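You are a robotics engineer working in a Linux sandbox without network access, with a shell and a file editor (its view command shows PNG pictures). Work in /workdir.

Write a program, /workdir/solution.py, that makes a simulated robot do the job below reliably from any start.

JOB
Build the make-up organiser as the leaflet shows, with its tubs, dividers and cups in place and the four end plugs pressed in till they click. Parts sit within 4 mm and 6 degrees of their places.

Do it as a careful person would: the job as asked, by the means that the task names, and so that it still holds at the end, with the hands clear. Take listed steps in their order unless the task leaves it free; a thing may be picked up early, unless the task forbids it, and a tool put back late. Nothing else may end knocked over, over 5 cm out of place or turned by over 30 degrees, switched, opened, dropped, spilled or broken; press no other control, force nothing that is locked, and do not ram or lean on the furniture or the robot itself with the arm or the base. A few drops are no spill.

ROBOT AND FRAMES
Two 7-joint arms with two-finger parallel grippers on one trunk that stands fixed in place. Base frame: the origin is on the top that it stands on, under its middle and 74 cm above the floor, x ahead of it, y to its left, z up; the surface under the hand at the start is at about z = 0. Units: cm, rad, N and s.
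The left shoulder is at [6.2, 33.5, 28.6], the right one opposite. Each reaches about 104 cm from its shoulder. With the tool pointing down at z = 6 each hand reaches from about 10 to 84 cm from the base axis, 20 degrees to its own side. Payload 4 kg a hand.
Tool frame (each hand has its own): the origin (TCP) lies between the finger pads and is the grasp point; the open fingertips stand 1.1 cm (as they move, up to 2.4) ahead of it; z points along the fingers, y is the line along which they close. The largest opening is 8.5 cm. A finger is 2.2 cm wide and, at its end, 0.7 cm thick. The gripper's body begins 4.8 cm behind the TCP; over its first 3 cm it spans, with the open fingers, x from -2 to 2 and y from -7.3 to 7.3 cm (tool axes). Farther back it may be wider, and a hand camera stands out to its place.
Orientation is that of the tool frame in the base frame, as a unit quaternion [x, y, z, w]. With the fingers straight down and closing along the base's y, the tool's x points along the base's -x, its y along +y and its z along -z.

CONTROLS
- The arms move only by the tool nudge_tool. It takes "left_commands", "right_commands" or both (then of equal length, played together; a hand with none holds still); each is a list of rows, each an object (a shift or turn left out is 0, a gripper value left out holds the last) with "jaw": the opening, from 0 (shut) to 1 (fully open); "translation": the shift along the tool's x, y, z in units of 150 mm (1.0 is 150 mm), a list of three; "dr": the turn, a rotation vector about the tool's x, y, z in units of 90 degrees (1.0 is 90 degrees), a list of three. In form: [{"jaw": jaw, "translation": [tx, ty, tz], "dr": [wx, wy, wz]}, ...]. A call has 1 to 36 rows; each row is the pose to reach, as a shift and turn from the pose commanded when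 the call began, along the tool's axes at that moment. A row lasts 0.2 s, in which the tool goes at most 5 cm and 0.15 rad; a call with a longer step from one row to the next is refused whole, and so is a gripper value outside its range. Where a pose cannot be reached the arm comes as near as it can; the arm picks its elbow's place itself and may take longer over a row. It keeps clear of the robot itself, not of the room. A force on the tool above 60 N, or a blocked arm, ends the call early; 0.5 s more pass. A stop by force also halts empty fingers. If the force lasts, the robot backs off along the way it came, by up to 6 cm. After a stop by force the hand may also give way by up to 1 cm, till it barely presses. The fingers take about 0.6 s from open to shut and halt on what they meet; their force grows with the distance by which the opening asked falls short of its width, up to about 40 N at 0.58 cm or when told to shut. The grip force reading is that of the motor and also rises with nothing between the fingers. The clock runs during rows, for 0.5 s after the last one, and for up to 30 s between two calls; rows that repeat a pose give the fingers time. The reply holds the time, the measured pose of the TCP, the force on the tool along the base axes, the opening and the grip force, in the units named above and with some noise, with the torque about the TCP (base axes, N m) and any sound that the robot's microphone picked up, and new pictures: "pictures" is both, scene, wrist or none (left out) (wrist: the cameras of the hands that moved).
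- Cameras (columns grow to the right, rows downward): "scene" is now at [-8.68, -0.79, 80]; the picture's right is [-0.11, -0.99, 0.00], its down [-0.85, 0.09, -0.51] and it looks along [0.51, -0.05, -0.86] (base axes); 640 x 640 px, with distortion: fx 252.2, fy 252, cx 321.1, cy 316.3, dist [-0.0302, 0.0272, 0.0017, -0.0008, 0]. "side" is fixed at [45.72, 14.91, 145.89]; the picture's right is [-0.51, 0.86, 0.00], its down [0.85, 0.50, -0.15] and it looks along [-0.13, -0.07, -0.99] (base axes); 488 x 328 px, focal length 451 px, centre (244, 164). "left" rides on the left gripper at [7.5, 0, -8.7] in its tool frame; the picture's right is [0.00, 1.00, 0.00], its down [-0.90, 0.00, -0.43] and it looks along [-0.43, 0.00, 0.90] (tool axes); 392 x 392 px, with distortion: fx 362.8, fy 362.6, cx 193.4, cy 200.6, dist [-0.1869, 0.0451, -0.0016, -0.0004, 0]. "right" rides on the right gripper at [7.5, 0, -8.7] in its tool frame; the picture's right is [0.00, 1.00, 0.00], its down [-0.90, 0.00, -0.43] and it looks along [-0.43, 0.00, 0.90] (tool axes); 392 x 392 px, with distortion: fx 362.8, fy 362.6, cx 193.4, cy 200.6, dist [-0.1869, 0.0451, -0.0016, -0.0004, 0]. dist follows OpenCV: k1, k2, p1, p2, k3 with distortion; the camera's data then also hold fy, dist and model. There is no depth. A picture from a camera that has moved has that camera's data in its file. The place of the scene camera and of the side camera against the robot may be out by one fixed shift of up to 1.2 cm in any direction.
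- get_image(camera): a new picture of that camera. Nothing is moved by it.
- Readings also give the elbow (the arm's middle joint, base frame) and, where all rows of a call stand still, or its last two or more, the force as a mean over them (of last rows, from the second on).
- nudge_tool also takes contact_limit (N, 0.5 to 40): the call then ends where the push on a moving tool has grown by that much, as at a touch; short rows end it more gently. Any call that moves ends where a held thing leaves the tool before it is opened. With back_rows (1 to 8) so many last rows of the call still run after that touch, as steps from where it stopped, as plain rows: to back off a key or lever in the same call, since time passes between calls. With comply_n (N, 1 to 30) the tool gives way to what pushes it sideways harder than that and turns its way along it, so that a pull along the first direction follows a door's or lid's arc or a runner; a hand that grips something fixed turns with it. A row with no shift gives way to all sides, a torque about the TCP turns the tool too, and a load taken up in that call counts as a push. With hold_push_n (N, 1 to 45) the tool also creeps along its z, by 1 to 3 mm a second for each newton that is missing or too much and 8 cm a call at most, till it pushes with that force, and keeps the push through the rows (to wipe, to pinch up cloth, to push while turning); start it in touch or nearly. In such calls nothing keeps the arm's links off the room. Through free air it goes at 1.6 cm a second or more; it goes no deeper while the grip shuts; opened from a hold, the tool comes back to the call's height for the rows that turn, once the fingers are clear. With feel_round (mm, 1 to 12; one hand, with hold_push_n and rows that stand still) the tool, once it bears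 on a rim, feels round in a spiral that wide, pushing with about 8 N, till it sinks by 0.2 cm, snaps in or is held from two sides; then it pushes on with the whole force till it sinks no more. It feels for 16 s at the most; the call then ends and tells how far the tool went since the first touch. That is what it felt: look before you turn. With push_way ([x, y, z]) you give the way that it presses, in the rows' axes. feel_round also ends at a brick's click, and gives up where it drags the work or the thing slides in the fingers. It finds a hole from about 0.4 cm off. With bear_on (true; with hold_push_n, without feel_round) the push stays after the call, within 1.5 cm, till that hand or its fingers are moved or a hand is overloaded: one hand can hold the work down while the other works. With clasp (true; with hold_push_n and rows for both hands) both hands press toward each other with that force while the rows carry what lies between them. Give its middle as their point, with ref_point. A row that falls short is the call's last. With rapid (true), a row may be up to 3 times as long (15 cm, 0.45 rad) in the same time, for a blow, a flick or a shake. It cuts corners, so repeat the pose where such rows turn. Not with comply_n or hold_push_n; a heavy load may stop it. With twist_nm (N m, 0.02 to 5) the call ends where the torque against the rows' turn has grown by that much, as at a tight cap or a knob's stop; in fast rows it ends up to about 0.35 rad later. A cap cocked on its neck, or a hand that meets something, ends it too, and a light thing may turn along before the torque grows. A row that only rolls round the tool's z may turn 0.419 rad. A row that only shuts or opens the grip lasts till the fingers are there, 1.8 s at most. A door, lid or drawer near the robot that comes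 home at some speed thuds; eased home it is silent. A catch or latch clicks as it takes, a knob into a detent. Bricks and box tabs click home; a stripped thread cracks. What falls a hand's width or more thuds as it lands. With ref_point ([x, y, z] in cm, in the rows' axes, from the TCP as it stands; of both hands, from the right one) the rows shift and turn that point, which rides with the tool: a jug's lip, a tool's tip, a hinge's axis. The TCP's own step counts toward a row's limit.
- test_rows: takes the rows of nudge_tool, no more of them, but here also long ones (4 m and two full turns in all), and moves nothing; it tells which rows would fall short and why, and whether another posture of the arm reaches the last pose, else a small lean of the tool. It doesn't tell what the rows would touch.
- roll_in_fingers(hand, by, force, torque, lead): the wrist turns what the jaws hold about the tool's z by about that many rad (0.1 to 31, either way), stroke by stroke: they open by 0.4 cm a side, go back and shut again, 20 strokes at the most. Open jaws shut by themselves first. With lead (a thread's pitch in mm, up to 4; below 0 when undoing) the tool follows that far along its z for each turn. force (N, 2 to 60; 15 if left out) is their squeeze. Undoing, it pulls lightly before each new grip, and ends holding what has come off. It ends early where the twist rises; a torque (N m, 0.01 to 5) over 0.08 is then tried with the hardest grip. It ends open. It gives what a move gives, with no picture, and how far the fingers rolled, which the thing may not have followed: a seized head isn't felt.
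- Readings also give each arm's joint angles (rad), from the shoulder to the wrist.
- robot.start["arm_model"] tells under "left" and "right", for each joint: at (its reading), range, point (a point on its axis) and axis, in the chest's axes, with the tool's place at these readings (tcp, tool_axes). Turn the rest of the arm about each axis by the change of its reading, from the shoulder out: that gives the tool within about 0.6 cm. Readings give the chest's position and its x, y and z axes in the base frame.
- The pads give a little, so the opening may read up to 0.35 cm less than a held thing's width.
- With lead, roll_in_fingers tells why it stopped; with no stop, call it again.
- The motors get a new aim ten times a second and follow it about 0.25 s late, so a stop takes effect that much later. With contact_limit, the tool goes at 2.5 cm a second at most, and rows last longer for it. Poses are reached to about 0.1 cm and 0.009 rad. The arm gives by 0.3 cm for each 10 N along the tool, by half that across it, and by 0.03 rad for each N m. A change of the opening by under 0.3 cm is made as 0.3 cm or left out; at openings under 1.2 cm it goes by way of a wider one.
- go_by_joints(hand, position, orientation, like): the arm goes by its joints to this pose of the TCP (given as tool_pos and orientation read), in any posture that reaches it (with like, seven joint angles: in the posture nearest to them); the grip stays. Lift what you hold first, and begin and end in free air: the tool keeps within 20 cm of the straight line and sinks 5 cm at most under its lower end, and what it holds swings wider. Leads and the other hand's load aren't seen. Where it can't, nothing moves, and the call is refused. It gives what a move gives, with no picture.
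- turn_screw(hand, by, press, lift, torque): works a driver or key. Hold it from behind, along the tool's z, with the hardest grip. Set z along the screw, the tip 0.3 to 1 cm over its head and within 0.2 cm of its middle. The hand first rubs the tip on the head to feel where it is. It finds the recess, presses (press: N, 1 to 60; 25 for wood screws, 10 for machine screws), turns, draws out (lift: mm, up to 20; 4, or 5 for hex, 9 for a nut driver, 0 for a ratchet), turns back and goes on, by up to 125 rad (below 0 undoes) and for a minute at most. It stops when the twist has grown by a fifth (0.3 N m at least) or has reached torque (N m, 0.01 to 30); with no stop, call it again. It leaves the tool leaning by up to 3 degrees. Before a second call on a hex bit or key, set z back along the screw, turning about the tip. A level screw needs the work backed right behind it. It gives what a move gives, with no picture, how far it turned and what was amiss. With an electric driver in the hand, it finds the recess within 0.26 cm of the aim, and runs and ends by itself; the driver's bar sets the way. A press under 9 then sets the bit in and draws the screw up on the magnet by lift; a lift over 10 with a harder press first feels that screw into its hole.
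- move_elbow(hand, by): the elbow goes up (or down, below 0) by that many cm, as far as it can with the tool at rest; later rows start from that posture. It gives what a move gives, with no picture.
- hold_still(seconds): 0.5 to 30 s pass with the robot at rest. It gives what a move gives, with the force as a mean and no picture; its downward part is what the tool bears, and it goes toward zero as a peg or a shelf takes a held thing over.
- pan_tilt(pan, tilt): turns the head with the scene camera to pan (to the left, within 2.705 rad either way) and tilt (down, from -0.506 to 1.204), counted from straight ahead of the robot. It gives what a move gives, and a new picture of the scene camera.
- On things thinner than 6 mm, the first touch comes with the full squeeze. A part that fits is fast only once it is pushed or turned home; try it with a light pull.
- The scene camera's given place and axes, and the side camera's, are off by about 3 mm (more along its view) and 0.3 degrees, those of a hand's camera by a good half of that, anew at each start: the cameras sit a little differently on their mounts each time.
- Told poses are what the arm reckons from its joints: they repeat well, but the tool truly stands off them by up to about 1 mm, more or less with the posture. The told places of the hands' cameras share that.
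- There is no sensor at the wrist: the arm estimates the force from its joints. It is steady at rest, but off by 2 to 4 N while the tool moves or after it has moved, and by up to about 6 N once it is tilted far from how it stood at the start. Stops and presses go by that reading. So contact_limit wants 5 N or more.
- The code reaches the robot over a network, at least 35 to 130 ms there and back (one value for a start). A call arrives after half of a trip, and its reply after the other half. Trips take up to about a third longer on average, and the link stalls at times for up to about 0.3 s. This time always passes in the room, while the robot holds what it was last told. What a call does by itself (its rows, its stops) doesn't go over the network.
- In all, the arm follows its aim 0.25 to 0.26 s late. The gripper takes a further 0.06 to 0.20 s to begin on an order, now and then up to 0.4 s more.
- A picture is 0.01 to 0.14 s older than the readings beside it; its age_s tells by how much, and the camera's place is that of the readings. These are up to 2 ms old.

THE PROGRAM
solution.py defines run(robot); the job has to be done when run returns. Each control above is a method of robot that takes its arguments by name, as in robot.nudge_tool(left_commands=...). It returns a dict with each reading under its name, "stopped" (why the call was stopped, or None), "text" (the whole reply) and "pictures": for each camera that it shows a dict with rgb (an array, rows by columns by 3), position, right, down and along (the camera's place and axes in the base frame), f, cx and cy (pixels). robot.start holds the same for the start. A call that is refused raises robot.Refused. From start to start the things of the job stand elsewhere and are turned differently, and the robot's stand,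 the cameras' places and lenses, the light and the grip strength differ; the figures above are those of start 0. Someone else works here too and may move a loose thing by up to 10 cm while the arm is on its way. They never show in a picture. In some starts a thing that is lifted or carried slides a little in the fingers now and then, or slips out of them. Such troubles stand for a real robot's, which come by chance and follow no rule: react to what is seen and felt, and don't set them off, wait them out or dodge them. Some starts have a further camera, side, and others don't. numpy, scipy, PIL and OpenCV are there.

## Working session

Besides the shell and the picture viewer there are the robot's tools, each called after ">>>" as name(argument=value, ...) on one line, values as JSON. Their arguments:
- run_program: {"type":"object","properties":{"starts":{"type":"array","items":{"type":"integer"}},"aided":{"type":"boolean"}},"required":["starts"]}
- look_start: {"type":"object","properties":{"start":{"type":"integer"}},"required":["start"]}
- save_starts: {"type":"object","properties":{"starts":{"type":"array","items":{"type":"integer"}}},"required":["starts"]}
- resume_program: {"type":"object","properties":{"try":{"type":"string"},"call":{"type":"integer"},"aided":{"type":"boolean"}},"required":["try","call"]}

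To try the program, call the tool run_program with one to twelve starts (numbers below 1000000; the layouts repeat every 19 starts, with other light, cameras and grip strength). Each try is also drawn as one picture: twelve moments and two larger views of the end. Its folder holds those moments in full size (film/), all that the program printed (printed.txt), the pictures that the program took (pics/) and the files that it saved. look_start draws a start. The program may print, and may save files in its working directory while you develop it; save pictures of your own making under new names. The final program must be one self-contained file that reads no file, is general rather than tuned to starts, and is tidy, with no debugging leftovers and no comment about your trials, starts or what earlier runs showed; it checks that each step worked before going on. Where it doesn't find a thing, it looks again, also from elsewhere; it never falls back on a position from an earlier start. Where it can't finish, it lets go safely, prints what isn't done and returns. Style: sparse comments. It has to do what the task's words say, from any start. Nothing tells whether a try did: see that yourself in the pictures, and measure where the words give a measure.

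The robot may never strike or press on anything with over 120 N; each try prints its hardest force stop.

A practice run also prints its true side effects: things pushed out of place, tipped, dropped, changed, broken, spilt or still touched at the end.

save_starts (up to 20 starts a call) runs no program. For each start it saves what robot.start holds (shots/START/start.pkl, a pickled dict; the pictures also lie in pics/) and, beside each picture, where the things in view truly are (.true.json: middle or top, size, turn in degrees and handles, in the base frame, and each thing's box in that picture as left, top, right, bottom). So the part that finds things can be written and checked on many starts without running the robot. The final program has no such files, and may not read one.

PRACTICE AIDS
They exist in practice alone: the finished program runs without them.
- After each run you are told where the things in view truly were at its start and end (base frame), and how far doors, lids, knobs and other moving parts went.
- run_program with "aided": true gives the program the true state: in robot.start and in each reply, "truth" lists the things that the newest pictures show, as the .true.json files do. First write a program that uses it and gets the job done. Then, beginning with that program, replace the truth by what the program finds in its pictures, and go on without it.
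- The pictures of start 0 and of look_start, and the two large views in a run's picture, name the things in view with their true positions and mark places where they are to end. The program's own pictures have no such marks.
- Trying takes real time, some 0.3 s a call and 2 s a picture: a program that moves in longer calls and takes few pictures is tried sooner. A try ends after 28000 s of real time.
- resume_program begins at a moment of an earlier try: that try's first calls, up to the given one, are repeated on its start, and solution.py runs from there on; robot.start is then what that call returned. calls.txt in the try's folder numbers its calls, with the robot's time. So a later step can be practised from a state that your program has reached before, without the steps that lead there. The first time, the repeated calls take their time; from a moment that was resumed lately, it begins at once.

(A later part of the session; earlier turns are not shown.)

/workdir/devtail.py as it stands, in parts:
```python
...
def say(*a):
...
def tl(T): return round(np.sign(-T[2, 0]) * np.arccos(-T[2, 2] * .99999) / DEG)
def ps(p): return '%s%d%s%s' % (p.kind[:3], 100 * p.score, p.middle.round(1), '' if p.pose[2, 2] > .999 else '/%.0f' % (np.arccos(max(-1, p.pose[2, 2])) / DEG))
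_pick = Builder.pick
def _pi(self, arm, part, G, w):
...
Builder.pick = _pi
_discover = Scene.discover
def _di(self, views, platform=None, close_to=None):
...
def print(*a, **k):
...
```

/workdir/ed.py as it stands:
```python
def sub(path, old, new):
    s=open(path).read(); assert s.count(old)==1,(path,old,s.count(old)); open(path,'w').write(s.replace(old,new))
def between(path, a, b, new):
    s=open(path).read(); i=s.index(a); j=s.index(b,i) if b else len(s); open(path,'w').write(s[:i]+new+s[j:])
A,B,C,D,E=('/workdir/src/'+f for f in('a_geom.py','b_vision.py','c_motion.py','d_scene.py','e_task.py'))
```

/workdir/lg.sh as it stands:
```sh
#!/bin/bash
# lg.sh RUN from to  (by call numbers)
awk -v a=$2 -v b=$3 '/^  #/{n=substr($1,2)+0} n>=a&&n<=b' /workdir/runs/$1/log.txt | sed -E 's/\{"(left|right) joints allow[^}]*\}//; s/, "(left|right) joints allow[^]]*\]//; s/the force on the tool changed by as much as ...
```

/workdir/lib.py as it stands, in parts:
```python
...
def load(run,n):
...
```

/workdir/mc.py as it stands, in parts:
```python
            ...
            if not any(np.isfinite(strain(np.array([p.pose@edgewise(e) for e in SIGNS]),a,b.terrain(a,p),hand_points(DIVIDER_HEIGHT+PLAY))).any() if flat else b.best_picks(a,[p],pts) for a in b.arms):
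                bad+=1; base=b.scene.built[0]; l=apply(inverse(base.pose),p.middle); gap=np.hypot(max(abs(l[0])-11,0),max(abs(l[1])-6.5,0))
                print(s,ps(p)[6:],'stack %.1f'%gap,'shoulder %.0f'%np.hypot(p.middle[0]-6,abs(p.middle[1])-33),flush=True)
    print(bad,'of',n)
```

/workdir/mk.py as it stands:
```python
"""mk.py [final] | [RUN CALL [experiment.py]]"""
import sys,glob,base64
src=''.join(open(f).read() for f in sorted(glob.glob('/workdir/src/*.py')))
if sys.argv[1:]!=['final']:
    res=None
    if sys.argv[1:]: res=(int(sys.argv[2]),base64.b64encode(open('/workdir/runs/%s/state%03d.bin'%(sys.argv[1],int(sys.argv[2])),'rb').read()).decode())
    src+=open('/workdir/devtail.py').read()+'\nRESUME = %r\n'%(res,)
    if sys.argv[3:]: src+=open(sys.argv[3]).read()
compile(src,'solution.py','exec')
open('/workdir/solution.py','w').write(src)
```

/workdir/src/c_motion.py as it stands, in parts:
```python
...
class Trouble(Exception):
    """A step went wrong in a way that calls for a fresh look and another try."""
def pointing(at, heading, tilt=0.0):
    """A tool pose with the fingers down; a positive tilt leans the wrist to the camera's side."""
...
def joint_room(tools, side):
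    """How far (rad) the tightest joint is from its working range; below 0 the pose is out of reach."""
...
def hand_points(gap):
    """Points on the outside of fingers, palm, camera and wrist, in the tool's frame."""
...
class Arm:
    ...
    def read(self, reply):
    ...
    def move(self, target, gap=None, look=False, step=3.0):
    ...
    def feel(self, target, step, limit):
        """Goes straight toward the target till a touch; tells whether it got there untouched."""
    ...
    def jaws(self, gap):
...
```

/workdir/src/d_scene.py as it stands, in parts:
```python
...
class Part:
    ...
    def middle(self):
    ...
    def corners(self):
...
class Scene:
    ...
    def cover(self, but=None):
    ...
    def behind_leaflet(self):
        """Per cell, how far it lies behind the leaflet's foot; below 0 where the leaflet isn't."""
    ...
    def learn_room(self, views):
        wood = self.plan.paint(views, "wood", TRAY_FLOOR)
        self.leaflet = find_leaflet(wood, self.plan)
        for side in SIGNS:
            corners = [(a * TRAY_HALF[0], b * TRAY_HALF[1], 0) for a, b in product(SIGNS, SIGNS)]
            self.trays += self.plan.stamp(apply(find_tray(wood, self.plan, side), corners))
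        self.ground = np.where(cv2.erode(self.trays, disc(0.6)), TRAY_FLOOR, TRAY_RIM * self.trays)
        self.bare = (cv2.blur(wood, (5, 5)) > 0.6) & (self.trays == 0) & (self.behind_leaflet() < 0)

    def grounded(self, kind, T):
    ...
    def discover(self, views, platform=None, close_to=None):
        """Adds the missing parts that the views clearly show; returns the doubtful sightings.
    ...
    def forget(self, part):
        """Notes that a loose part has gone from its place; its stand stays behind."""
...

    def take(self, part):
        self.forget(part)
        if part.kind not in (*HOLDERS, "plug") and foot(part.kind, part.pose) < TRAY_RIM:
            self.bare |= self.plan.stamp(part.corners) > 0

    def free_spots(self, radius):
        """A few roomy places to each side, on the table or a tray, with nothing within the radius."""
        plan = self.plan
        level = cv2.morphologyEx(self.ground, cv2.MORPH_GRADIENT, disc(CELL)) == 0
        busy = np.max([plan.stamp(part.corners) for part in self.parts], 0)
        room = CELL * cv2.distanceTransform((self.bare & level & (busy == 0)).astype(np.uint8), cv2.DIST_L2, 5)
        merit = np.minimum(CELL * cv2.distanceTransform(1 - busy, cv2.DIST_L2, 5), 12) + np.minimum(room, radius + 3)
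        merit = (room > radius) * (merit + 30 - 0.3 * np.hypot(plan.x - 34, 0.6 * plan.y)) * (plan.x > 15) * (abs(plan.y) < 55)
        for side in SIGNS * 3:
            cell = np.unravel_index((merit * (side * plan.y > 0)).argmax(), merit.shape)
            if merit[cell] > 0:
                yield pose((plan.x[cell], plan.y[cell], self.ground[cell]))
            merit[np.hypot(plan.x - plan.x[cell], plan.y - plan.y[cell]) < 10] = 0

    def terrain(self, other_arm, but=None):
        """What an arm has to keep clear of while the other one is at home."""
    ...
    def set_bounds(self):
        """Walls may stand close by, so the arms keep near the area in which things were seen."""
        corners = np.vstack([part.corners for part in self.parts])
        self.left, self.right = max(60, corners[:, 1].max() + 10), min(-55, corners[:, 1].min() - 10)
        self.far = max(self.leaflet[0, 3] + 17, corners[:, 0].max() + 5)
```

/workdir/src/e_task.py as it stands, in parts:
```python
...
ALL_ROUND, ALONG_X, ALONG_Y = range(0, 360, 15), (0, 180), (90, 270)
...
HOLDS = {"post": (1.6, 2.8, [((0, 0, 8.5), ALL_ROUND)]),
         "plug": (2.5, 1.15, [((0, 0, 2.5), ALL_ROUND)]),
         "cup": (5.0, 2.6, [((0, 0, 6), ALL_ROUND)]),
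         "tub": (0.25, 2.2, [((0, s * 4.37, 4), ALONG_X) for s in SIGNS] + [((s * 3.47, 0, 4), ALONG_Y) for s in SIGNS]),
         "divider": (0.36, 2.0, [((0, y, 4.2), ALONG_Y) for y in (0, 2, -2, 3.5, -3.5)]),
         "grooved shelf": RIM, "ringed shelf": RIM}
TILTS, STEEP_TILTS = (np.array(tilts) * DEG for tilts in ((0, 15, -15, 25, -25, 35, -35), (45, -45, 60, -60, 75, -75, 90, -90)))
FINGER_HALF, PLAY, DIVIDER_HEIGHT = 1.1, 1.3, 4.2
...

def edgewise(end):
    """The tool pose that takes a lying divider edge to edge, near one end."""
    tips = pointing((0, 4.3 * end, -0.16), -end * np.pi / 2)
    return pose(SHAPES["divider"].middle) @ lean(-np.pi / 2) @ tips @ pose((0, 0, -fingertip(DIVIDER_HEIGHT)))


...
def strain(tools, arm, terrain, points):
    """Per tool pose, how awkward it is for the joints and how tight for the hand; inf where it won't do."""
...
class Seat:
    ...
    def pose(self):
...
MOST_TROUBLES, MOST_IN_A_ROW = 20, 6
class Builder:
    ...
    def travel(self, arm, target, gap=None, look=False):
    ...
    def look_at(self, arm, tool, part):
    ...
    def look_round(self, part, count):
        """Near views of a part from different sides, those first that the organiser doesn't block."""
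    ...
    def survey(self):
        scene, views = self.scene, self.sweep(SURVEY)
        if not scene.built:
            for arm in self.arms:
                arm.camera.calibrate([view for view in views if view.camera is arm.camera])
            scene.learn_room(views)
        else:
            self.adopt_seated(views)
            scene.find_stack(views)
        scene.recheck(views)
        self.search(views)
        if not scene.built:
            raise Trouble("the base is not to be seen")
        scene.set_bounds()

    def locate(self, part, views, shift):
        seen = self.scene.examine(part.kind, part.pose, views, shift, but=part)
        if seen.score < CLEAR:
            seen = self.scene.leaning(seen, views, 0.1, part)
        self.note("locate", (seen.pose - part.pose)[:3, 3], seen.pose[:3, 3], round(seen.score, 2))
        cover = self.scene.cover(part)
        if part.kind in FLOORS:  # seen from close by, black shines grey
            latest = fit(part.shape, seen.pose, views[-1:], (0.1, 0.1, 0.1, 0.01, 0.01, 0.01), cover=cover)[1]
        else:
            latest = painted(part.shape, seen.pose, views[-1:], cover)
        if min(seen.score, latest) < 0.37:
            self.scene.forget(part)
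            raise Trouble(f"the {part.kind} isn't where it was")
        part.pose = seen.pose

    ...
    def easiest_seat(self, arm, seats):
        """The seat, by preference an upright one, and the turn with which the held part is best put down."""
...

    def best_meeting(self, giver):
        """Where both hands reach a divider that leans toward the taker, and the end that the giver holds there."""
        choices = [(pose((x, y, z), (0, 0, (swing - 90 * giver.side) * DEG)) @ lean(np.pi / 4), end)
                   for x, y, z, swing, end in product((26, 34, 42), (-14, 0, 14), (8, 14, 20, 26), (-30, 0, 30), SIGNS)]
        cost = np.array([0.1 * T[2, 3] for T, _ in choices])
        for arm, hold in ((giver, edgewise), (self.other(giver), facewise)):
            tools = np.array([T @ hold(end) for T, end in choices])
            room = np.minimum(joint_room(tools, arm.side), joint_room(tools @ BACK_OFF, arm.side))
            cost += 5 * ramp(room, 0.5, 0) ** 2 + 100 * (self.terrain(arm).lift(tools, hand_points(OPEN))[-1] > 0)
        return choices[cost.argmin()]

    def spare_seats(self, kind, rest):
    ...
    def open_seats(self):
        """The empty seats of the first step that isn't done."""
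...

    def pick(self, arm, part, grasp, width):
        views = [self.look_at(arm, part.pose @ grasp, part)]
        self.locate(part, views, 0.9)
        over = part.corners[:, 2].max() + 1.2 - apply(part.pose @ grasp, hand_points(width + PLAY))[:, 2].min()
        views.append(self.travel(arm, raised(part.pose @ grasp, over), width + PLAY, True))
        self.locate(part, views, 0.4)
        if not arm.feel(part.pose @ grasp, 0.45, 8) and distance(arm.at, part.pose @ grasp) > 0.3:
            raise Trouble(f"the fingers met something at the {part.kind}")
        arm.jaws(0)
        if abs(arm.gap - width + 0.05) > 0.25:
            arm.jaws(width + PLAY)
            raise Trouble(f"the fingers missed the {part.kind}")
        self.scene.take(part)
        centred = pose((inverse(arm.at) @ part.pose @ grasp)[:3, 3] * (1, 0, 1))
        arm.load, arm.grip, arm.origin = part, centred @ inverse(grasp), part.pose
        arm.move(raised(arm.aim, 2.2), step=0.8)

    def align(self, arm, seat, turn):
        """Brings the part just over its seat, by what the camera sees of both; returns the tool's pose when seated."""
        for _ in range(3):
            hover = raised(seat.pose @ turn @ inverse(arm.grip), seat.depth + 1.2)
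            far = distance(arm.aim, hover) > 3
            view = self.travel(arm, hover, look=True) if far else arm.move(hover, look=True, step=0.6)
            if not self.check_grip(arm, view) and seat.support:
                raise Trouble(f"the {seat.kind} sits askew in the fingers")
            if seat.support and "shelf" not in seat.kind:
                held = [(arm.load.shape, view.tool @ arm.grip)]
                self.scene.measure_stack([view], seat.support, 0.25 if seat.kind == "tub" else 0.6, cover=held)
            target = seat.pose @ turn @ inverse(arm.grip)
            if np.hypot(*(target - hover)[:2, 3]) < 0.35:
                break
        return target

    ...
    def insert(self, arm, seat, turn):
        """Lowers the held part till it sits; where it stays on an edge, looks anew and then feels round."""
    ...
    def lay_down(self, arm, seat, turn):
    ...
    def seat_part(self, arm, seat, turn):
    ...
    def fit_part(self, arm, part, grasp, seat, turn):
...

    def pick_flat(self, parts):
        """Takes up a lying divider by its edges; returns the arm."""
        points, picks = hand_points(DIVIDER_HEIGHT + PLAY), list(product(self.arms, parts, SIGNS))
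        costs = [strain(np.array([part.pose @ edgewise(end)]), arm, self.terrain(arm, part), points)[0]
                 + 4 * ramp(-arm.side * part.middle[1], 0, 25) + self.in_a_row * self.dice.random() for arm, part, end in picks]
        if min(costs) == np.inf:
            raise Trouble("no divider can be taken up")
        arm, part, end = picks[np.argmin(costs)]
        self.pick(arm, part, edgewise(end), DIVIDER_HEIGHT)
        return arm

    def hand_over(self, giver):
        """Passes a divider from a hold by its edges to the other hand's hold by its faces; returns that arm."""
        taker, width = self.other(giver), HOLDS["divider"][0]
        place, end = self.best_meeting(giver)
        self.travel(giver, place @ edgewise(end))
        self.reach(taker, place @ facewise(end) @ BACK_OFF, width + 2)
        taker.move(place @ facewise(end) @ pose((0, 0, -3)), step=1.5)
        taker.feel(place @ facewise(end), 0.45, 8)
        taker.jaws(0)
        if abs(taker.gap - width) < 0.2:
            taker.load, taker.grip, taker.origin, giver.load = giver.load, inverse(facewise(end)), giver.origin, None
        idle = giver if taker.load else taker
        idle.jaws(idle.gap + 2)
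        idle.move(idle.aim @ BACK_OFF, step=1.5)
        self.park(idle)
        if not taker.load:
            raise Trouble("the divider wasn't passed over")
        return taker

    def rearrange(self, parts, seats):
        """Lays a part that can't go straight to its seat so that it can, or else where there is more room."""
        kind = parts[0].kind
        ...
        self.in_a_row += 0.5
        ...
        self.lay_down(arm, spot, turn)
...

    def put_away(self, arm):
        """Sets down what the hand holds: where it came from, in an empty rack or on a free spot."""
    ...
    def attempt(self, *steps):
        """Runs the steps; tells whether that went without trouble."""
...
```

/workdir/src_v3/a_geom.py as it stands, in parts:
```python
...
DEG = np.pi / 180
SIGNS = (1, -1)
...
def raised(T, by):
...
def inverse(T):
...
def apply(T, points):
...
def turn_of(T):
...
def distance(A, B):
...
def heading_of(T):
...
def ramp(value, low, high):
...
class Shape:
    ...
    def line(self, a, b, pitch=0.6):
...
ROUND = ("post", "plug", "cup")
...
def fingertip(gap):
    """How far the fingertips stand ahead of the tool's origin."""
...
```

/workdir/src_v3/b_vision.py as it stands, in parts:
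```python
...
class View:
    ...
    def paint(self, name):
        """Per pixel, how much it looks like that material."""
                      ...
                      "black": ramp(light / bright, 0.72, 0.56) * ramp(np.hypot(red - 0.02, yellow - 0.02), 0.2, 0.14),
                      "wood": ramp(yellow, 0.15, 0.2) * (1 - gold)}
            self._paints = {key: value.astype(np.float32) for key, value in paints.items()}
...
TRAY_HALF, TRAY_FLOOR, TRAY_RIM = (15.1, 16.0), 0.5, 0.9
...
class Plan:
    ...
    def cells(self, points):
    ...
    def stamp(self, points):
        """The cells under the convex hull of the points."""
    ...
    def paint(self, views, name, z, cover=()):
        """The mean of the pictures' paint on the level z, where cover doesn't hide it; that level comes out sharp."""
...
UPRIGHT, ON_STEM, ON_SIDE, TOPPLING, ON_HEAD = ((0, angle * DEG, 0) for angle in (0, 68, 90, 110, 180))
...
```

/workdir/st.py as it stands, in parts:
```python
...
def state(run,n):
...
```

View /workdir/start0/pics/000_scene.png

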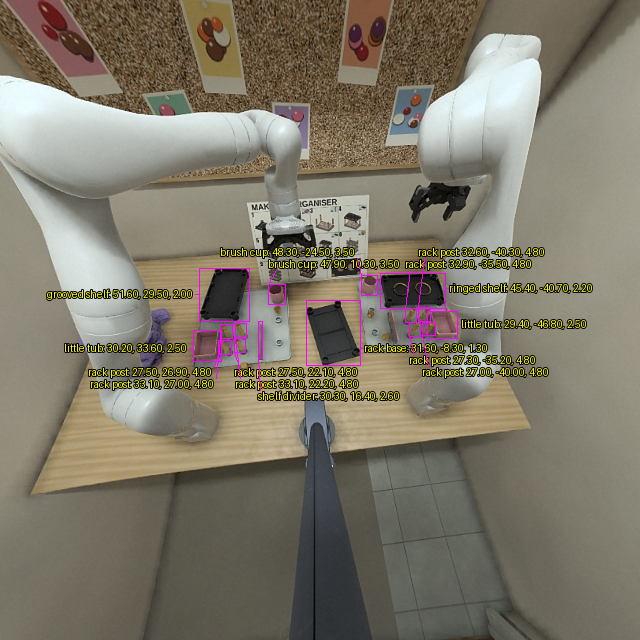

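```bash
cd /workdir && cat > /tmp/e1.py <<'EOF'
import sys; sys.path.insert(0,'/workdir')
from ed import *
sub(B, '''"wood": ramp(yellow, 0.15, 0.2) * (1 - gold)}''', '''"wood": ramp(yellow, 0.15, 0.2) * (1 - gold),
                      "plain": 1 - abs(self.grain)}''')
sub(D, '''        self.bare = (cv2.blur(wood, (5, 5)) > 0.6) & (self.trays == 0) & (self.behind_leaflet() < 0)
''', '''
    def find_bare(self, views):
        """Maps where the table and the trays are seen to be empty."""
        wood = cv2.blur(self.plan.paint(views, "wood", 0, self.cover()), (5, 5)) > 0.6
        plain = cv2.blur(self.plan.paint(views, "plain", TRAY_FLOOR, self.cover()), (3, 3)) > 0.86
        self.bare = np.where(self.trays, plain, wood) & (self.behind_leaflet() < 0)
''')
between(D, '    def take(self, part):', '    def free_spots', '')
sub(E, 'self.scene.take(part)', 'self.scene.forget(part)')
sub(E, '''        scene.set_bounds()
''', '''        scene.find_bare(views)
        scene.set_bounds()
''')
sub(E, '''TILTS, STEEP_TILTS =''', '''# rough holds for a part that is hemmed in: width, how far inside the pads' corner the site lies, greatest skew, sites
PINCHES = {"post": (1.6, 0.5, 45, [((0, 0, z), ALONG_X) for z in (1, 2.6, 4.25, 5.9, 7.5)]),
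           "plug": (2.9, 0.6, 0, [((0, 0, 1.4), ALL_ROUND)]),
           "cup": (5.0, 1.0, 15, [((0, 0, z), ALONG_X) for z in (1.5, 3, 4.5)]),
           "divider": (4.2, 0.13, 30, [((0, y, 2.1), ALONG_Y) for y in (0, 2.5, -2.5, 5, -5)]),
           "tub": (0.25, 1.0, 30, [site for s, a in product(SIGNS, (0, 1, -1))
                                   for site in (((1.2 * a, s * 4.37, 3), ALONG_X), ((s * 3.47, 2 * a, 3), ALONG_Y))])}
TILTS, STEEP_TILTS =''')
sub(E, '''def edgewise(end):''', '''def pinches(part, skew):
    """Tool poses that pinch a part as it lies, the fingers closing askew by that angle."""
    width, inside, _, sites = PINCHES[part.kind]
    return np.array([pointing(apply(part.pose, site), heading_of(part.pose) + heading * DEG + skew, tilt)
                     @ pose(((inside - FINGER_HALF) * np.sign(tilt), 0, inside - fingertip(width)))
                     for site, headings in sites for heading in headings for tilt in np.r_[TILTS, STEEP_TILTS[:4]]])


def edgewise(end):''')
sub(E, '''    def best_meeting(self, giver):''', '''    def best_pinch(self, parts):
        """The easiest rough hold on one of the parts: arm, part, grasp, opening and the grasp once the part has turned."""
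        options = []
        for arm, part in product(self.arms, [part for part in parts if part.kind in PINCHES]):
            terrain, (width, _, most, _) = self.terrain(arm, part), PINCHES[part.kind]
            for skew, play in product(np.arange(-most, most + 1, 15) * DEG, (PLAY, PLAY / 2)):
                tools, opening = pinches(part, skew), width / np.cos(skew) + 2 * FINGER_HALF * abs(np.tan(skew)) + play
                costs = strain(tools, arm, terrain, hand_points(opening)) + 3 * abs(skew) - 2 * play
                costs += 0.2 * np.linalg.norm(tools[:, :2, 3] - part.middle[:2], axis=1) + self.in_a_row * self.dice.random(len(tools))
                grasp, turned = inverse(part.pose) @ [tools[costs.argmin()], pinches(part, 0)[costs.argmin()]]
                options.append((costs.min(), arm, part, grasp, opening, turned))
        cost, *pinch = min(options, key=lambda option: option[0], default=[np.inf])
        return pinch if cost < np.inf else None

    def best_meeting(self, giver):''')
EOF
python /tmp/e1.py; cat dev.py | head -20
cat > mc.py.new <<'EOF'
EOF
python - <<'EOF'
s=open('/workdir/mc.py').read()
s=s.replace("""                bad+=1; base""","""                tight+=1; r=b.best_pinch([p])
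                if r:
                    if os.environ.get('V'): print('   ok',s,ps(p)[6:],r[0].name,'tilt',tl(p.pose@r[2]),'open %.1f'%r[3])
                    continue
                bad+=1; base""").replace("bad=n=0","bad=n=tight=0").replace("print(bad,'of',n)","print(kind,'tight',tight,'bad',bad,'of',n)")
open('/workdir/mc.py','w').write(s)
EOF
rm mc.py.new; (time python mc.py plug 25 1 7 11 12 13 16 > /tmp/mc_plug.txt) 2>&1 | grep real & python mc.py post 25 1 7 11 12 13 16 > /tmp/mc_post.txt; wait; cat /tmp/mc_plug.txt /tmp/mc_post.txt
```

```text
import glob,pickle,sys,time,json,re
exec(''.join(open(f).read() for f in sorted(glob.glob('/workdir/src/*.py'))))
from mont import mont
np.set_printoptions(precision=2,suppress=True,linewidth=200)
def rdir(s): return 'runs/005_start0' if s==0 else ('runs/006_start%d'%s if s<10 else 'runs/007_start%d'%s)
def loadviews(pat,cams=None):
    cams=cams or {'left':Camera(),'right':Camera()}; vs=[]
    for f in sorted(glob.glob(pat)):
        p,d,h=pickle.load(open(f,'rb'))[:3]; v=View({**d,'pictures':{h:p}},h,cams[h]); v.name=h; vs.append(v)
    return vs,cams
def survey(s):
    vs,cams=loadviews(rdir(s)+'/x*.pkl')
    for h in cams: cams[h].calibrate([v for v in vs if v.name==h])
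    return vs,cams
def draw(v,items,Z=2,gamma=.7):
    im=cv2.resize((255*(v.rgb[...,::-1]/255)**gamma).astype(np.uint8),None,fx=Z,fy=Z,interpolation=cv2.INTER_CUBIC)
    for k,(sh,T) in enumerate(items):
        px,n,_=outline(sh,T,v,[c for j,c in enumerate(items) if j!=k],np.eye(4))
        for a in px: cv2.circle(im,tuple(np.round((a+.5)*Z-.5).astype(int)),1,(0,255,0),-1)
    return im
real	0m29.950s
1 [32.9 -0.   1.2]/68 stack 1.7 shoulder 43
7 [33.6 -3.4  1.2]/180 stack 1.6 shoulder 40
7 [29.5 26.   1.2]/90 stack 5.0 shoulder 25
16 [38.4 10.4  1.2]/90 stack 3.5 shoulder 39
plug tight 40 bad 4 of 150
11 [15.  41.3  1.3]/90 stack 32.5 shoulder 12
12 [14.2 40.   0.8]/90 stack 29.5 shoulder 11
12 [16.4 35.   0.8]/90 stack 24.2 shoulder 11
12 [13.1 39.   0.8]/90 stack 28.6 shoulder 9
12 [17.3 44.6  1.3]/90 stack 33.7 shoulder 16
post tight 32 bad 5 of 150
```

```bash
cd /workdir && (python mc.py divider 20 1 7 11 12 13 16; python mc.py "grooved shelf" 12 1 7 11 12 13 16; python mc.py "ringed shelf" 12 1 7 11 12 13 16) > /tmp/a.txt 2>&1 & cd /workdir; (python mc.py tub 20 1 7 11 12 13 16;  python mc.py cup 20 1 11 12 13 16 18) > /tmp/b.txt 2>&1; wait; cat /tmp/a.txt /tmp/b.txt
```

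```text
divider tight 21 bad 0 of 120
grooved shelf tight 0 bad 0 of 72
11 [ 54.9 -37.2   1.9] stack 31.9 shoulder 49
ringed shelf tight 1 bad 1 of 72
tub tight 5 bad 0 of 120
13 [43.1 -7.7  2.5]/90 stack 4.3 shoulder 45
cup tight 2 bad 1 of 120
```

```bash
cd /workdir && cat > /tmp/e2.py <<'EOF'
import sys; sys.path.insert(0,'/workdir')
from ed import *
between(E, '    def pick(self, arm, part, grasp, width):', '    def align(', '''    def grab(self, arm, part, grasp, opening, least, most):
        """Shuts the fingers on a part, which has to leave a gap between least and most."""
        views = [self.look_at(arm, part.pose @ grasp, part)]
        self.locate(part, views, 0.9)
        over = part.corners[:, 2].max() + 1.2 - apply(part.pose @ grasp, hand_points(opening))[:, 2].min()
        views.append(self.travel(arm, raised(part.pose @ grasp, over), opening, True))
        self.locate(part, views, 0.4)
        if not arm.feel(part.pose @ grasp, 0.45, 8) and distance(arm.at, part.pose @ grasp) > 0.3:
            raise Trouble(f"the fingers met something at the {part.kind}")
        arm.jaws(0)
        if not least < arm.gap < most:
            arm.jaws(opening)
            raise Trouble(f"the fingers missed the {part.kind}")
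        self.scene.forget(part)
        centred = pose((inverse(arm.at) @ part.pose @ grasp)[:3, 3] * (1, 0, 1))
        arm.load, arm.grip, arm.origin = part, centred @ inverse(grasp), part.pose

    def lift_off(self, arm):
        """Lifts the held part out of its stand, and draws it away from anything tall that it nearly touches."""
        arm.move(raised(arm.aim, 2.2), step=0.8)
        steps = [pose((x, y, 0)) @ arm.aim for x, y in product((0, 1.4, -1.4), repeat=2)]
        lift = np.maximum(self.terrain(arm).lift(steps, arm.points()), 0)
        best = (np.array([9, 3, 1, 0]) @ lift).argmin()
        if best and lift[1, 0] > 4:
            arm.move(steps[best], step=0.6)

    def pick(self, arm, part, grasp, width):
        self.grab(arm, part, grasp, width + PLAY, width - 0.3, width + 0.2)
        self.lift_off(arm)

''')
between(E, '    def pick_flat(self, parts):', '    def hand_over(', '')
sub(E, '    def best_meeting(self, giver):', '''    def best_edgewise(self, parts):
        """The easiest hold on a lying divider by its edges: arm, part and grasp."""
        points, picks = hand_points(DIVIDER_HEIGHT + PLAY), list(product(self.arms, parts, map(edgewise, SIGNS)))
        costs = [strain(np.array([part.pose @ grasp]), arm, self.terrain(arm, part), points)[0]
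                 + 4 * ramp(-arm.side * part.middle[1], 0, 25) + self.in_a_row * self.dice.random() for arm, part, grasp in picks]
        return picks[np.argmin(costs)] if min(costs) < np.inf else None

    def best_meeting(self, giver):''')
between(E, '    def rearrange(self, parts, seats):', '    def put_away(', '''    def pull_out(self, parts):
        """Takes up a hemmed-in part by any rough hold; returns the arm, a roomy spot and the part's turn there."""
        pinch = self.best_pinch(parts)
        spots = pinch and self.spare_seats(parts[0].kind, tuple(turn_of(pinch[1].pose)))
        if not spots:
            raise Trouble(f"no {parts[0].kind} can be taken up")
        arm, part, grasp, opening, turned = pinch
        self.grab(arm, part, grasp, opening, PINCHES[part.kind][0] / 2, opening)
        arm.grip = inverse(turned)
        self.lift_off(arm)
        return arm, *self.easiest_seat(arm, spots)

    def rearrange(self, parts, seats):
        """Lays a part that can't go straight to its seat so that it can, or else where there is more room."""
        kind, self.in_a_row = parts[0].kind, self.in_a_row + 0.5
        if self.in_a_row > MOST_IN_A_ROW:
            raise Trouble(f"no {kind} can be brought to its place")
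        rests = (UPRIGHT, ON_SIDE, TOPPLING, ON_HEAD) if kind in ROUND else (UPRIGHT,) * (kind != "divider")
        jobs = [job for rest in rests for job in self.jobs(parts, self.spare_seats(kind, rest))[:8]]
        if jobs:
            arm, part, grasp, spot, turn = next((job for job in jobs if self.jobs([Part(kind, job[3].pose)], seats)), jobs[0])
            self.pick(arm, part, grasp, HOLDS[kind][0])
        else:
            arm, spot, turn = self.pull_out(parts)
        part = arm.load
        self.lay_down(arm, spot, turn)
        views = self.look_round(part, 3)
        if views:
            self.scene.forget(part)
            self.scene.discover(views, close_to=part)

    def advance(self, seats):
        """Fills one of the seats, or brings a part nearer to that."""
        kind = seats[0].kind
        parts = [part for part in self.scene.loose if part.kind == kind]
        if not parts:
            raise Trouble(f"no {kind} is to be found")
        jobs = self.jobs(parts, seats)
        lying = not jobs and kind == "divider" and self.best_edgewise(parts)
        if jobs:
            self.fit_part(*jobs[0])
        elif lying:
            self.pick(*lying, DIVIDER_HEIGHT)
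            arm = self.hand_over(lying[0])
            self.seat_part(arm, *self.easiest_seat(arm, seats))
        else:
            return self.rearrange(parts, seats)
        self.in_a_row = 0

''')
p='/workdir/devtail.py'
between(p, '_pick = Builder.pick', '_discover =', '''_grab = Builder.grab
def _gr(self, arm, part, G, opening, *a):
    say('   job', arm.name, ps(part), 'tilt', tl(part.pose @ G), 'in part', tl(G), 'open %.1f' % opening, sys._getframe(1).f_code.co_name); return _grab(self, arm, part, G, opening, *a)
Builder.grab = _gr
''')
EOF
python /tmp/e2.py; grep -n "headings = \[0\]" src/e_task.py
cat > ex4.py <<'EOF'

def experiment(b):
    b.troubles = b.in_a_row = 0
    n = len(b.scene.built)
    def one():
        while len(b.scene.built) == n: b.advance(b.open_seats())
    while b.in_a_row < 4 and not b.attempt(b.recover, b.survey, one): pass
EOF
python mk.py 015_start7 347 ex4.py
```

```text
398:        headings = [0] if kind in ROUND and rest == UPRIGHT else range(0, 360, 45)
```

>>> resume_program(try="015_start7", call=347, aided=true)

```text
start 7: the program ran to its end; ended at 1320 s after 44 calls; force stops 0; side effects: none; picture: runs/017_start7/film.png
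truly, at the start (base frame, cm): rack base middle [33.2, 9.4, 1.3], turned -98.0 degrees; grooved shelf middle [45.7, 46.5, 2.2], turned -90.0 degrees; ringed shelf middle [47.9, -31.1, 2.0], turned 127.0 degrees; rack post middle [28.2, 42.3, 4.8], turned -90.0 degrees; rack post middle [28.2, 47.1, 4.8], turned -90.0 degrees; rack post middle [33.8, 42.3, 4.8], turned -90.0 degrees; rack post middle [33.8, 47.1, 4.8], turned -90.0 degrees; little tub middle [31.0, 53.7, 2.5], turned -90.0 degrees; brush cup middle [48.5, 30.3, 3.5], turned -90.0 degrees; shelf divider middle [31.0, 36.5, 2.6], turned -90.0 degrees; rack post middle [26.3, -21.3, 4.8], turned -97.0 degrees; rack post middle [25.7, -26.1, 4.8], turned -97.0 degrees; rack post middle [31.8, -22.0, 4.8], turned -97.0 degrees; rack post middle [31.2, -26.8, 4.8], turned -97.0 degrees; little tub middle [27.6, -33.0, 2.5], turned -97.0 degrees; brush cup middle [44.3, -10.7, 3.5], turned -36.0 degrees
truly, at the end (base frame, cm): rack base middle [33.1, 9.3, 1.3], turned -98.0 degrees; grooved shelf middle [33.2, 9.3, 9.6], turned -98.0 degrees; ringed shelf middle [33.2, 9.3, 18.5], turned 82.0 degrees; rack post middle [37.1, -1.1, 5.1], turned 62.0 degrees; rack post middle [39.7, 18.3, 13.9], turned -65.0 degrees; rack post middle [39.7, 18.3, 5.1], turned 115.0 degrees; rack post middle [26.6, 0.3, 5.1], turned 156.0 degrees; little tub middle [33.7, 13.3, 2.8], turned -98.0 degrees; brush cup middle [48.5, 30.3, 3.5], turned -90.0 degrees; shelf divider middle [33.6, 12.6, 11.8], turned -98.0 degrees; rack post middle [26.6, 0.3, 13.9], turned 166.0 degrees; rack post middle [37.1, -1.1, 13.9], turned -151.0 degrees; rack post middle [29.2, 19.7, 5.1], turned 176.0 degrees; rack post middle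 [29.2, 19.7, 13.9], turned -132.0 degrees; little tub middle [32.5, 5.3, 2.8], turned -98.0 degrees; brush cup middle [44.3, -10.7, 3.5], turned -36.0 degrees
#361 Trouble: no plug can be taken up.
#376 Trouble: no plug can be taken up.
#391 Trouble: no plug can be taken up.
#391 calls 391 real 139 s
```

```bash
cd /workdir && ./lg.sh 017_start7 347 362 | grep -v '^ #' ; cat > /tmp/q.py <<'EOF'
import sys; sys.path.insert(0,'/workdir')
from st import *
b=state('017_start7',361); sc=b.scene
p=[q for q in sc.loose if q.kind=='plug'][0]; print(ps(p), apply(inverse(sc.built[0].pose),p.middle), heading_of(p.pose)/DEG, heading_of(sc.built[0].pose)/DEG)
print(b.best_pinch([p]), list(sc.free_spots(2)))
for arm in b.arms:
    t=b.terrain(arm,p); tools=pinches(p,0)
    room=np.minimum(joint_room(tools, arm.side), joint_room(pose((0, 0, 8)) @ tools, arm.side))
    l=t.lift(tools,hand_points(3.55))[0]
    o=np.argsort(l+100*(room<0))[:4]; print(arm.name,[(tl(tools[i]),round(heading_of(tools[i])/DEG),round(float(l[i]),2)) for i in o])
import cv2
im=np.dstack([sc.bare*120,sc.ground*100,np.max([sc.plan.stamp(q.corners) for q in sc.parts],0)*255]).astype(np.uint8)
cv2.imwrite('v/o.png',im.transpose(1,0,2)[::-1,::-1])
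EOF
python /tmp/q.py
```

```text
 fit0 measure_seated v[359, 352, 353, 360] d [. -.01 -1.17] r [-.2 -.8 -. ] s .82 at [37.1 -1.2 17.83]
 fit1 measure_stack v[353, 352, 354, 360] d [.01 -.01 . ] r [-. . .] s .81 at [33.14 9.22 16.8 ]
 found v349-361 on None: DOUBT MISSING []
== plug after call 361
!! Trouble: no plug can be taken up.
== recover after call 361
plu57[33.7 -3.3  1.2]/90 [-12.31  -2.22   1.21] 80.53970712694584 82.39216515973327
None [array([[ 1. ,  0. ,  0. , 49.8],
       [ 0. ,  1. ,  0. ,  1.8],
       [ 0. ,  0. ,  1. ,  0. ],
       [ 0. ,  0. ,  0. ,  1. ]]), array([[  1. ,   0. ,   0. ,  39. ],
       [  0. ,   1. ,   0. , -24.4],
       [  0. ,   0. ,   1. ,   0.5],
       [  0. ,   0. ,   0. ,   1. ]]), array([[ 1. ,  0. ,  0. , 15. ],
       [ 0. ,  1. ,  0. , 12.8],
       [ 0. ,  0. ,  1. ,  0. ],
       [ 0. ,  0. ,  0. ,  1. ]]), array([[  1. ,   0. ,   0. ,  17.4],
       [  0. ,   1. ,   0. , -10. ],
       [  0. ,   0. ,   1. ,   0. ],
       [  0. ,   0. ,   0. ,   1. ]]), array([[ 1. ,  0. ,  0. , 16.4],
       [ 0. ,  1. ,  0. , 22.8],
       [ 0. ,  0. ,  1. ,  0. ],
       [ 0. ,  0. ,  0. ,  1. ]]), array([[  1. ,   0. ,   0. ,  15.8],
       [  0. ,   1. ,   0. , -20. ],
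       [  0. ,   0. ,   1. ,   0. ],
       [  0. ,   0. ,   0. ,   1. ]])]
left [(-15, 81, 18.34), (15, -99, 18.34), (25, -99, 18.5), (-25, 81, 18.5)]
right [(15, -99, 18.34), (-15, 81, 18.34), (-25, 81, 18.5), (25, -99, 18.5)]
```

View /workdir/v/o.png

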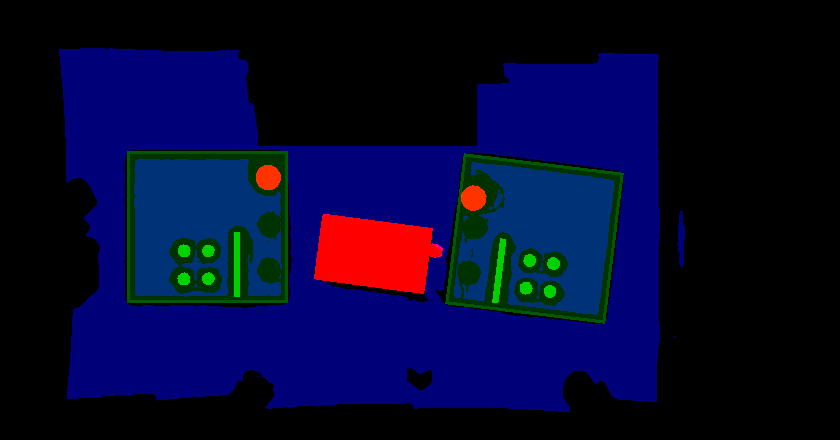

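```bash
cd /workdir && cat > /tmp/e3.py <<'EOF'
import sys; sys.path.insert(0,'/workdir')
from ed import *
sub(E,'''"plug": (2.9, 0.6, 0, [((0, 0, 1.4), ALL_ROUND)]),''','''"plug": (2.9, 0.55, 0, [((0, 0, 1.5), ALL_ROUND), ((0, 0, 0.6), ALONG_X), ((0, 0, 1.9), ALONG_X)]),''')
between(E,'''    return np.array([pointing(apply(part.pose, site)''','def edgewise','''    tips = [pointing(apply(part.pose, site), heading_of(part.pose) + heading * DEG + skew, tilt)
            for site, headings in sites for heading in headings for tilt in np.r_[TILTS, STEEP_TILTS[:4]]]
    return np.vstack([tips @ pose((s * (FINGER_HALF - inside), 0, inside - fingertip(width))) for s in (0, 1, -1)])


''')
EOF
python /tmp/e3.py; python /tmp/q.py | tail -2;  cat > /tmp/q2.py <<'EOF'
import sys; sys.path.insert(0,'/workdir')
from st import *
for run,n in (('017_start7',361),('015_start15',359),('015_start14',455)):
    b=state(run,n); sc=b.scene; b.in_a_row=0
    P=[q for q in sc.loose if q.kind=='plug']; t=time.time(); r=b.best_pinch(P)
    print([ps(p) for p in P], r and (r[0].name, tl(r[1].pose@r[2]), heading_of(r[1].pose@r[2])/DEG, r[3]), time.time()-t)
EOF
python /tmp/q2.py
```

```text
left [(-45, -99, -0.35), (35, 81, -0.06), (-45, -99, 0.04), (25, 81, 0.05)]
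right [(0, -99, 12.52), (0, 81, 12.52), (0, -99, 15.8), (0, 81, 15.8)]
['plu57[33.7 -3.3  1.2]/90'] ('left', 25, np.float64(80.53970712694584), np.float64(4.2)) 0.33403897285461426
['plu78[25.1 34.5  1.8]'] None 0.25676608085632324
['plu67[46.4 27.8  1.7]'] None 0.2946968078613281
```

```bash
cd /workdir && cat > /tmp/q3.py <<'EOF'
import sys; sys.path.insert(0,'/workdir')
from st import *
ims=[]
for run,n in (('015_start15',359),('015_start14',455)):
    b=state(run,n); sc=b.scene; b.in_a_row=0
    p=[q for q in sc.loose if q.kind=='plug'][0]
    for arm in b.arms:
        t=b.terrain(arm,p); tools=pinches(p,0)
        room=np.minimum(joint_room(tools, arm.side), joint_room(pose((0, 0, 8)) @ tools, arm.side))
        l=t.lift(tools,hand_points(3.55))[0]
        o=np.argsort(l+100*(room<0))[:4]; print(arm.name,[(tl(tools[i]),round(heading_of(tools[i])/DEG),round(float(l[i]),2),round(room[i],2)) for i in o])
    t=b.terrain(b.arms[0]).levels[0]; c=sc.plan.cells(p.middle).astype(int)
    im=np.clip(t[c[1]-60:c[1]+60,c[0]-60:c[0]+60]*40,0,255).astype(np.uint8).T[::-1,::-1]
    ims.append(cv2.resize(im,None,fx=3,fy=3,interpolation=0))
cv2.imwrite('v/o.png',np.hstack(ims))
EOF
python /tmp/q3.py
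```

```text
left [(35, -94, -0.66, np.float64(0.09)), (35, -94, 0.16, np.float64(0.1)), (25, -109, 0.22, np.float64(0.06)), (35, -109, 0.33, np.float64(0.18))]
right [(0, -49, 148.22, np.float64(0.19)), (0, 131, 148.22, np.float64(0.19)), (0, 131, 148.22, np.float64(0.16)), (0, 131, 148.22, np.float64(0.12))]
left [(0, 176, 16.94, np.float64(0.23)), (0, 176, 17.34, np.float64(0.22)), (15, 176, 17.35, np.float64(0.64)), (25, 176, 17.59, np.float64(0.63))]
right [(15, -4, 18.21, np.float64(0.26)), (-15, 176, 18.21, np.float64(0.26)), (35, 11, 18.32, np.float64(0.3)), (-35, -169, 18.32, np.float64(0.3))]
```

View /workdir/v/o.png

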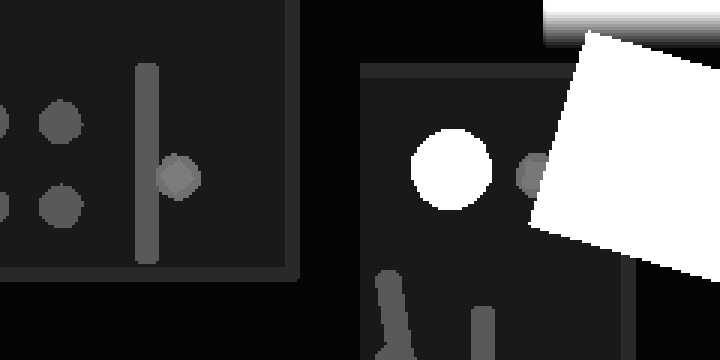

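```bash
cd /workdir && python - <<'EOF'
import pickle,numpy as np,cv2,os
ims=[]
for s in (0,3,7,12,15,17):
    st=pickle.load(open(f'shots/{s}/start.pkl','rb')); p=st['pictures']['scene']
    X,Y=np.meshgrid(np.arange(90,-20,-.5),np.arange(130,-110,-.5),indexing='ij')
    P=np.dstack([X,Y,0*X])-np.array(p['position'])
    d=P@np.array(p['along']); x=P@np.array(p['right'])/d; y=P@np.array(p['down'])/d
    k=p.get('dist',[0]*5); r=x*x+y*y; f=1+k[0]*r+k[1]*r*r
    im=cv2.remap(p['rgb'],np.float32(p['f']*x*f+p['cx']),np.float32(p['f']*y*f+p['cy']),1)[...,::-1].copy()
    for yy in (100,80,60,-60): cv2.line(im,(int((130-yy)*2),0),(int((130-yy)*2),220),(0,0,255),1)
    ims.append(im)
cv2.imwrite('v/o.png',np.vstack([np.hstack(ims[i:i+2]) for i in (0,2,4)]))
EOF
```

```text
(no output)
```

View /workdir/v/o.png

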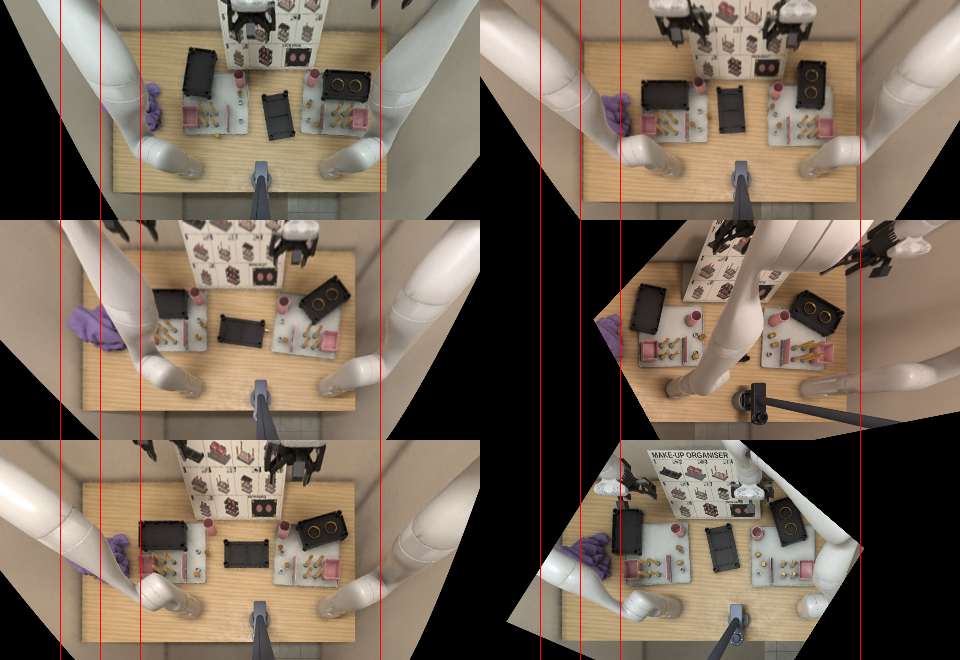

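```bash
cd /workdir && python - <<'EOF'
from ed import *
sub(D,'max(60, corners[:, 1].max() + 10)','max(68, corners[:, 1].max() + 10)')
EOF
python mk.py 015_start7 347 ex4.py
```

```text
(no output)
```

>>> resume_program(try="015_start7", call=347, aided=true)

```text
start 7: the program ran to its end; ended at 1383 s after 59 calls; force stops 0; side effects: none; picture: runs/018_start7/film.png
truly, at the start (base frame, cm): rack base middle [33.2, 9.4, 1.3], turned -98.0 degrees; grooved shelf middle [45.7, 46.5, 2.2], turned -90.0 degrees; ringed shelf middle [47.9, -31.1, 2.0], turned 127.0 degrees; rack post middle [28.2, 42.3, 4.8], turned -90.0 degrees; rack post middle [28.2, 47.1, 4.8], turned -90.0 degrees; rack post middle [33.8, 42.3, 4.8], turned -90.0 degrees; rack post middle [33.8, 47.1, 4.8], turned -90.0 degrees; little tub middle [31.0, 53.7, 2.5], turned -90.0 degrees; brush cup middle [48.5, 30.3, 3.5], turned -90.0 degrees; shelf divider middle [31.0, 36.5, 2.6], turned -90.0 degrees; rack post middle [26.3, -21.3, 4.8], turned -97.0 degrees; rack post middle [25.7, -26.1, 4.8], turned -97.0 degrees; rack post middle [31.8, -22.0, 4.8], turned -97.0 degrees; rack post middle [31.2, -26.8, 4.8], turned -97.0 degrees; little tub middle [27.6, -33.0, 2.5], turned -97.0 degrees; brush cup middle [44.3, -10.7, 3.5], turned -36.0 degrees
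truly, at the end (base frame, cm): rack base middle [33.1, 9.3, 1.3], turned -98.0 degrees; grooved shelf middle [33.1, 9.3, 9.6], turned -98.0 degrees; ringed shelf middle [33.2, 9.3, 18.5], turned 82.0 degrees; rack post middle [39.7, 18.3, 13.9], turned -65.0 degrees; rack post middle [39.7, 18.3, 5.1], turned 115.0 degrees; rack post middle [26.6, 0.3, 5.1], turned 155.0 degrees; little tub middle [33.7, 13.3, 2.8], turned -98.0 degrees; brush cup middle [48.5, 30.3, 3.5], turned -90.0 degrees; shelf divider middle [33.6, 12.7, 11.8], turned -98.0 degrees; rack post middle [26.6, 0.3, 13.9], turned 166.0 degrees; rack post middle [37.1, -1.1, 13.9], turned -151.0 degrees; rack post middle [29.2, 19.7, 5.1], turned 176.0 degrees; rack post middle [29.2, 19.7, 13.9], turned -132.0 degrees; little tub middle [32.5, 5.3, 2.8], turned -98.0 degrees; brush cup middle [44.3, -10.7, 3.5], turned -36.0 degrees; shelf divider middle [32.8, 5.9, 11.8], turned -98.0 degrees
#406 calls 406 real 203 s
```

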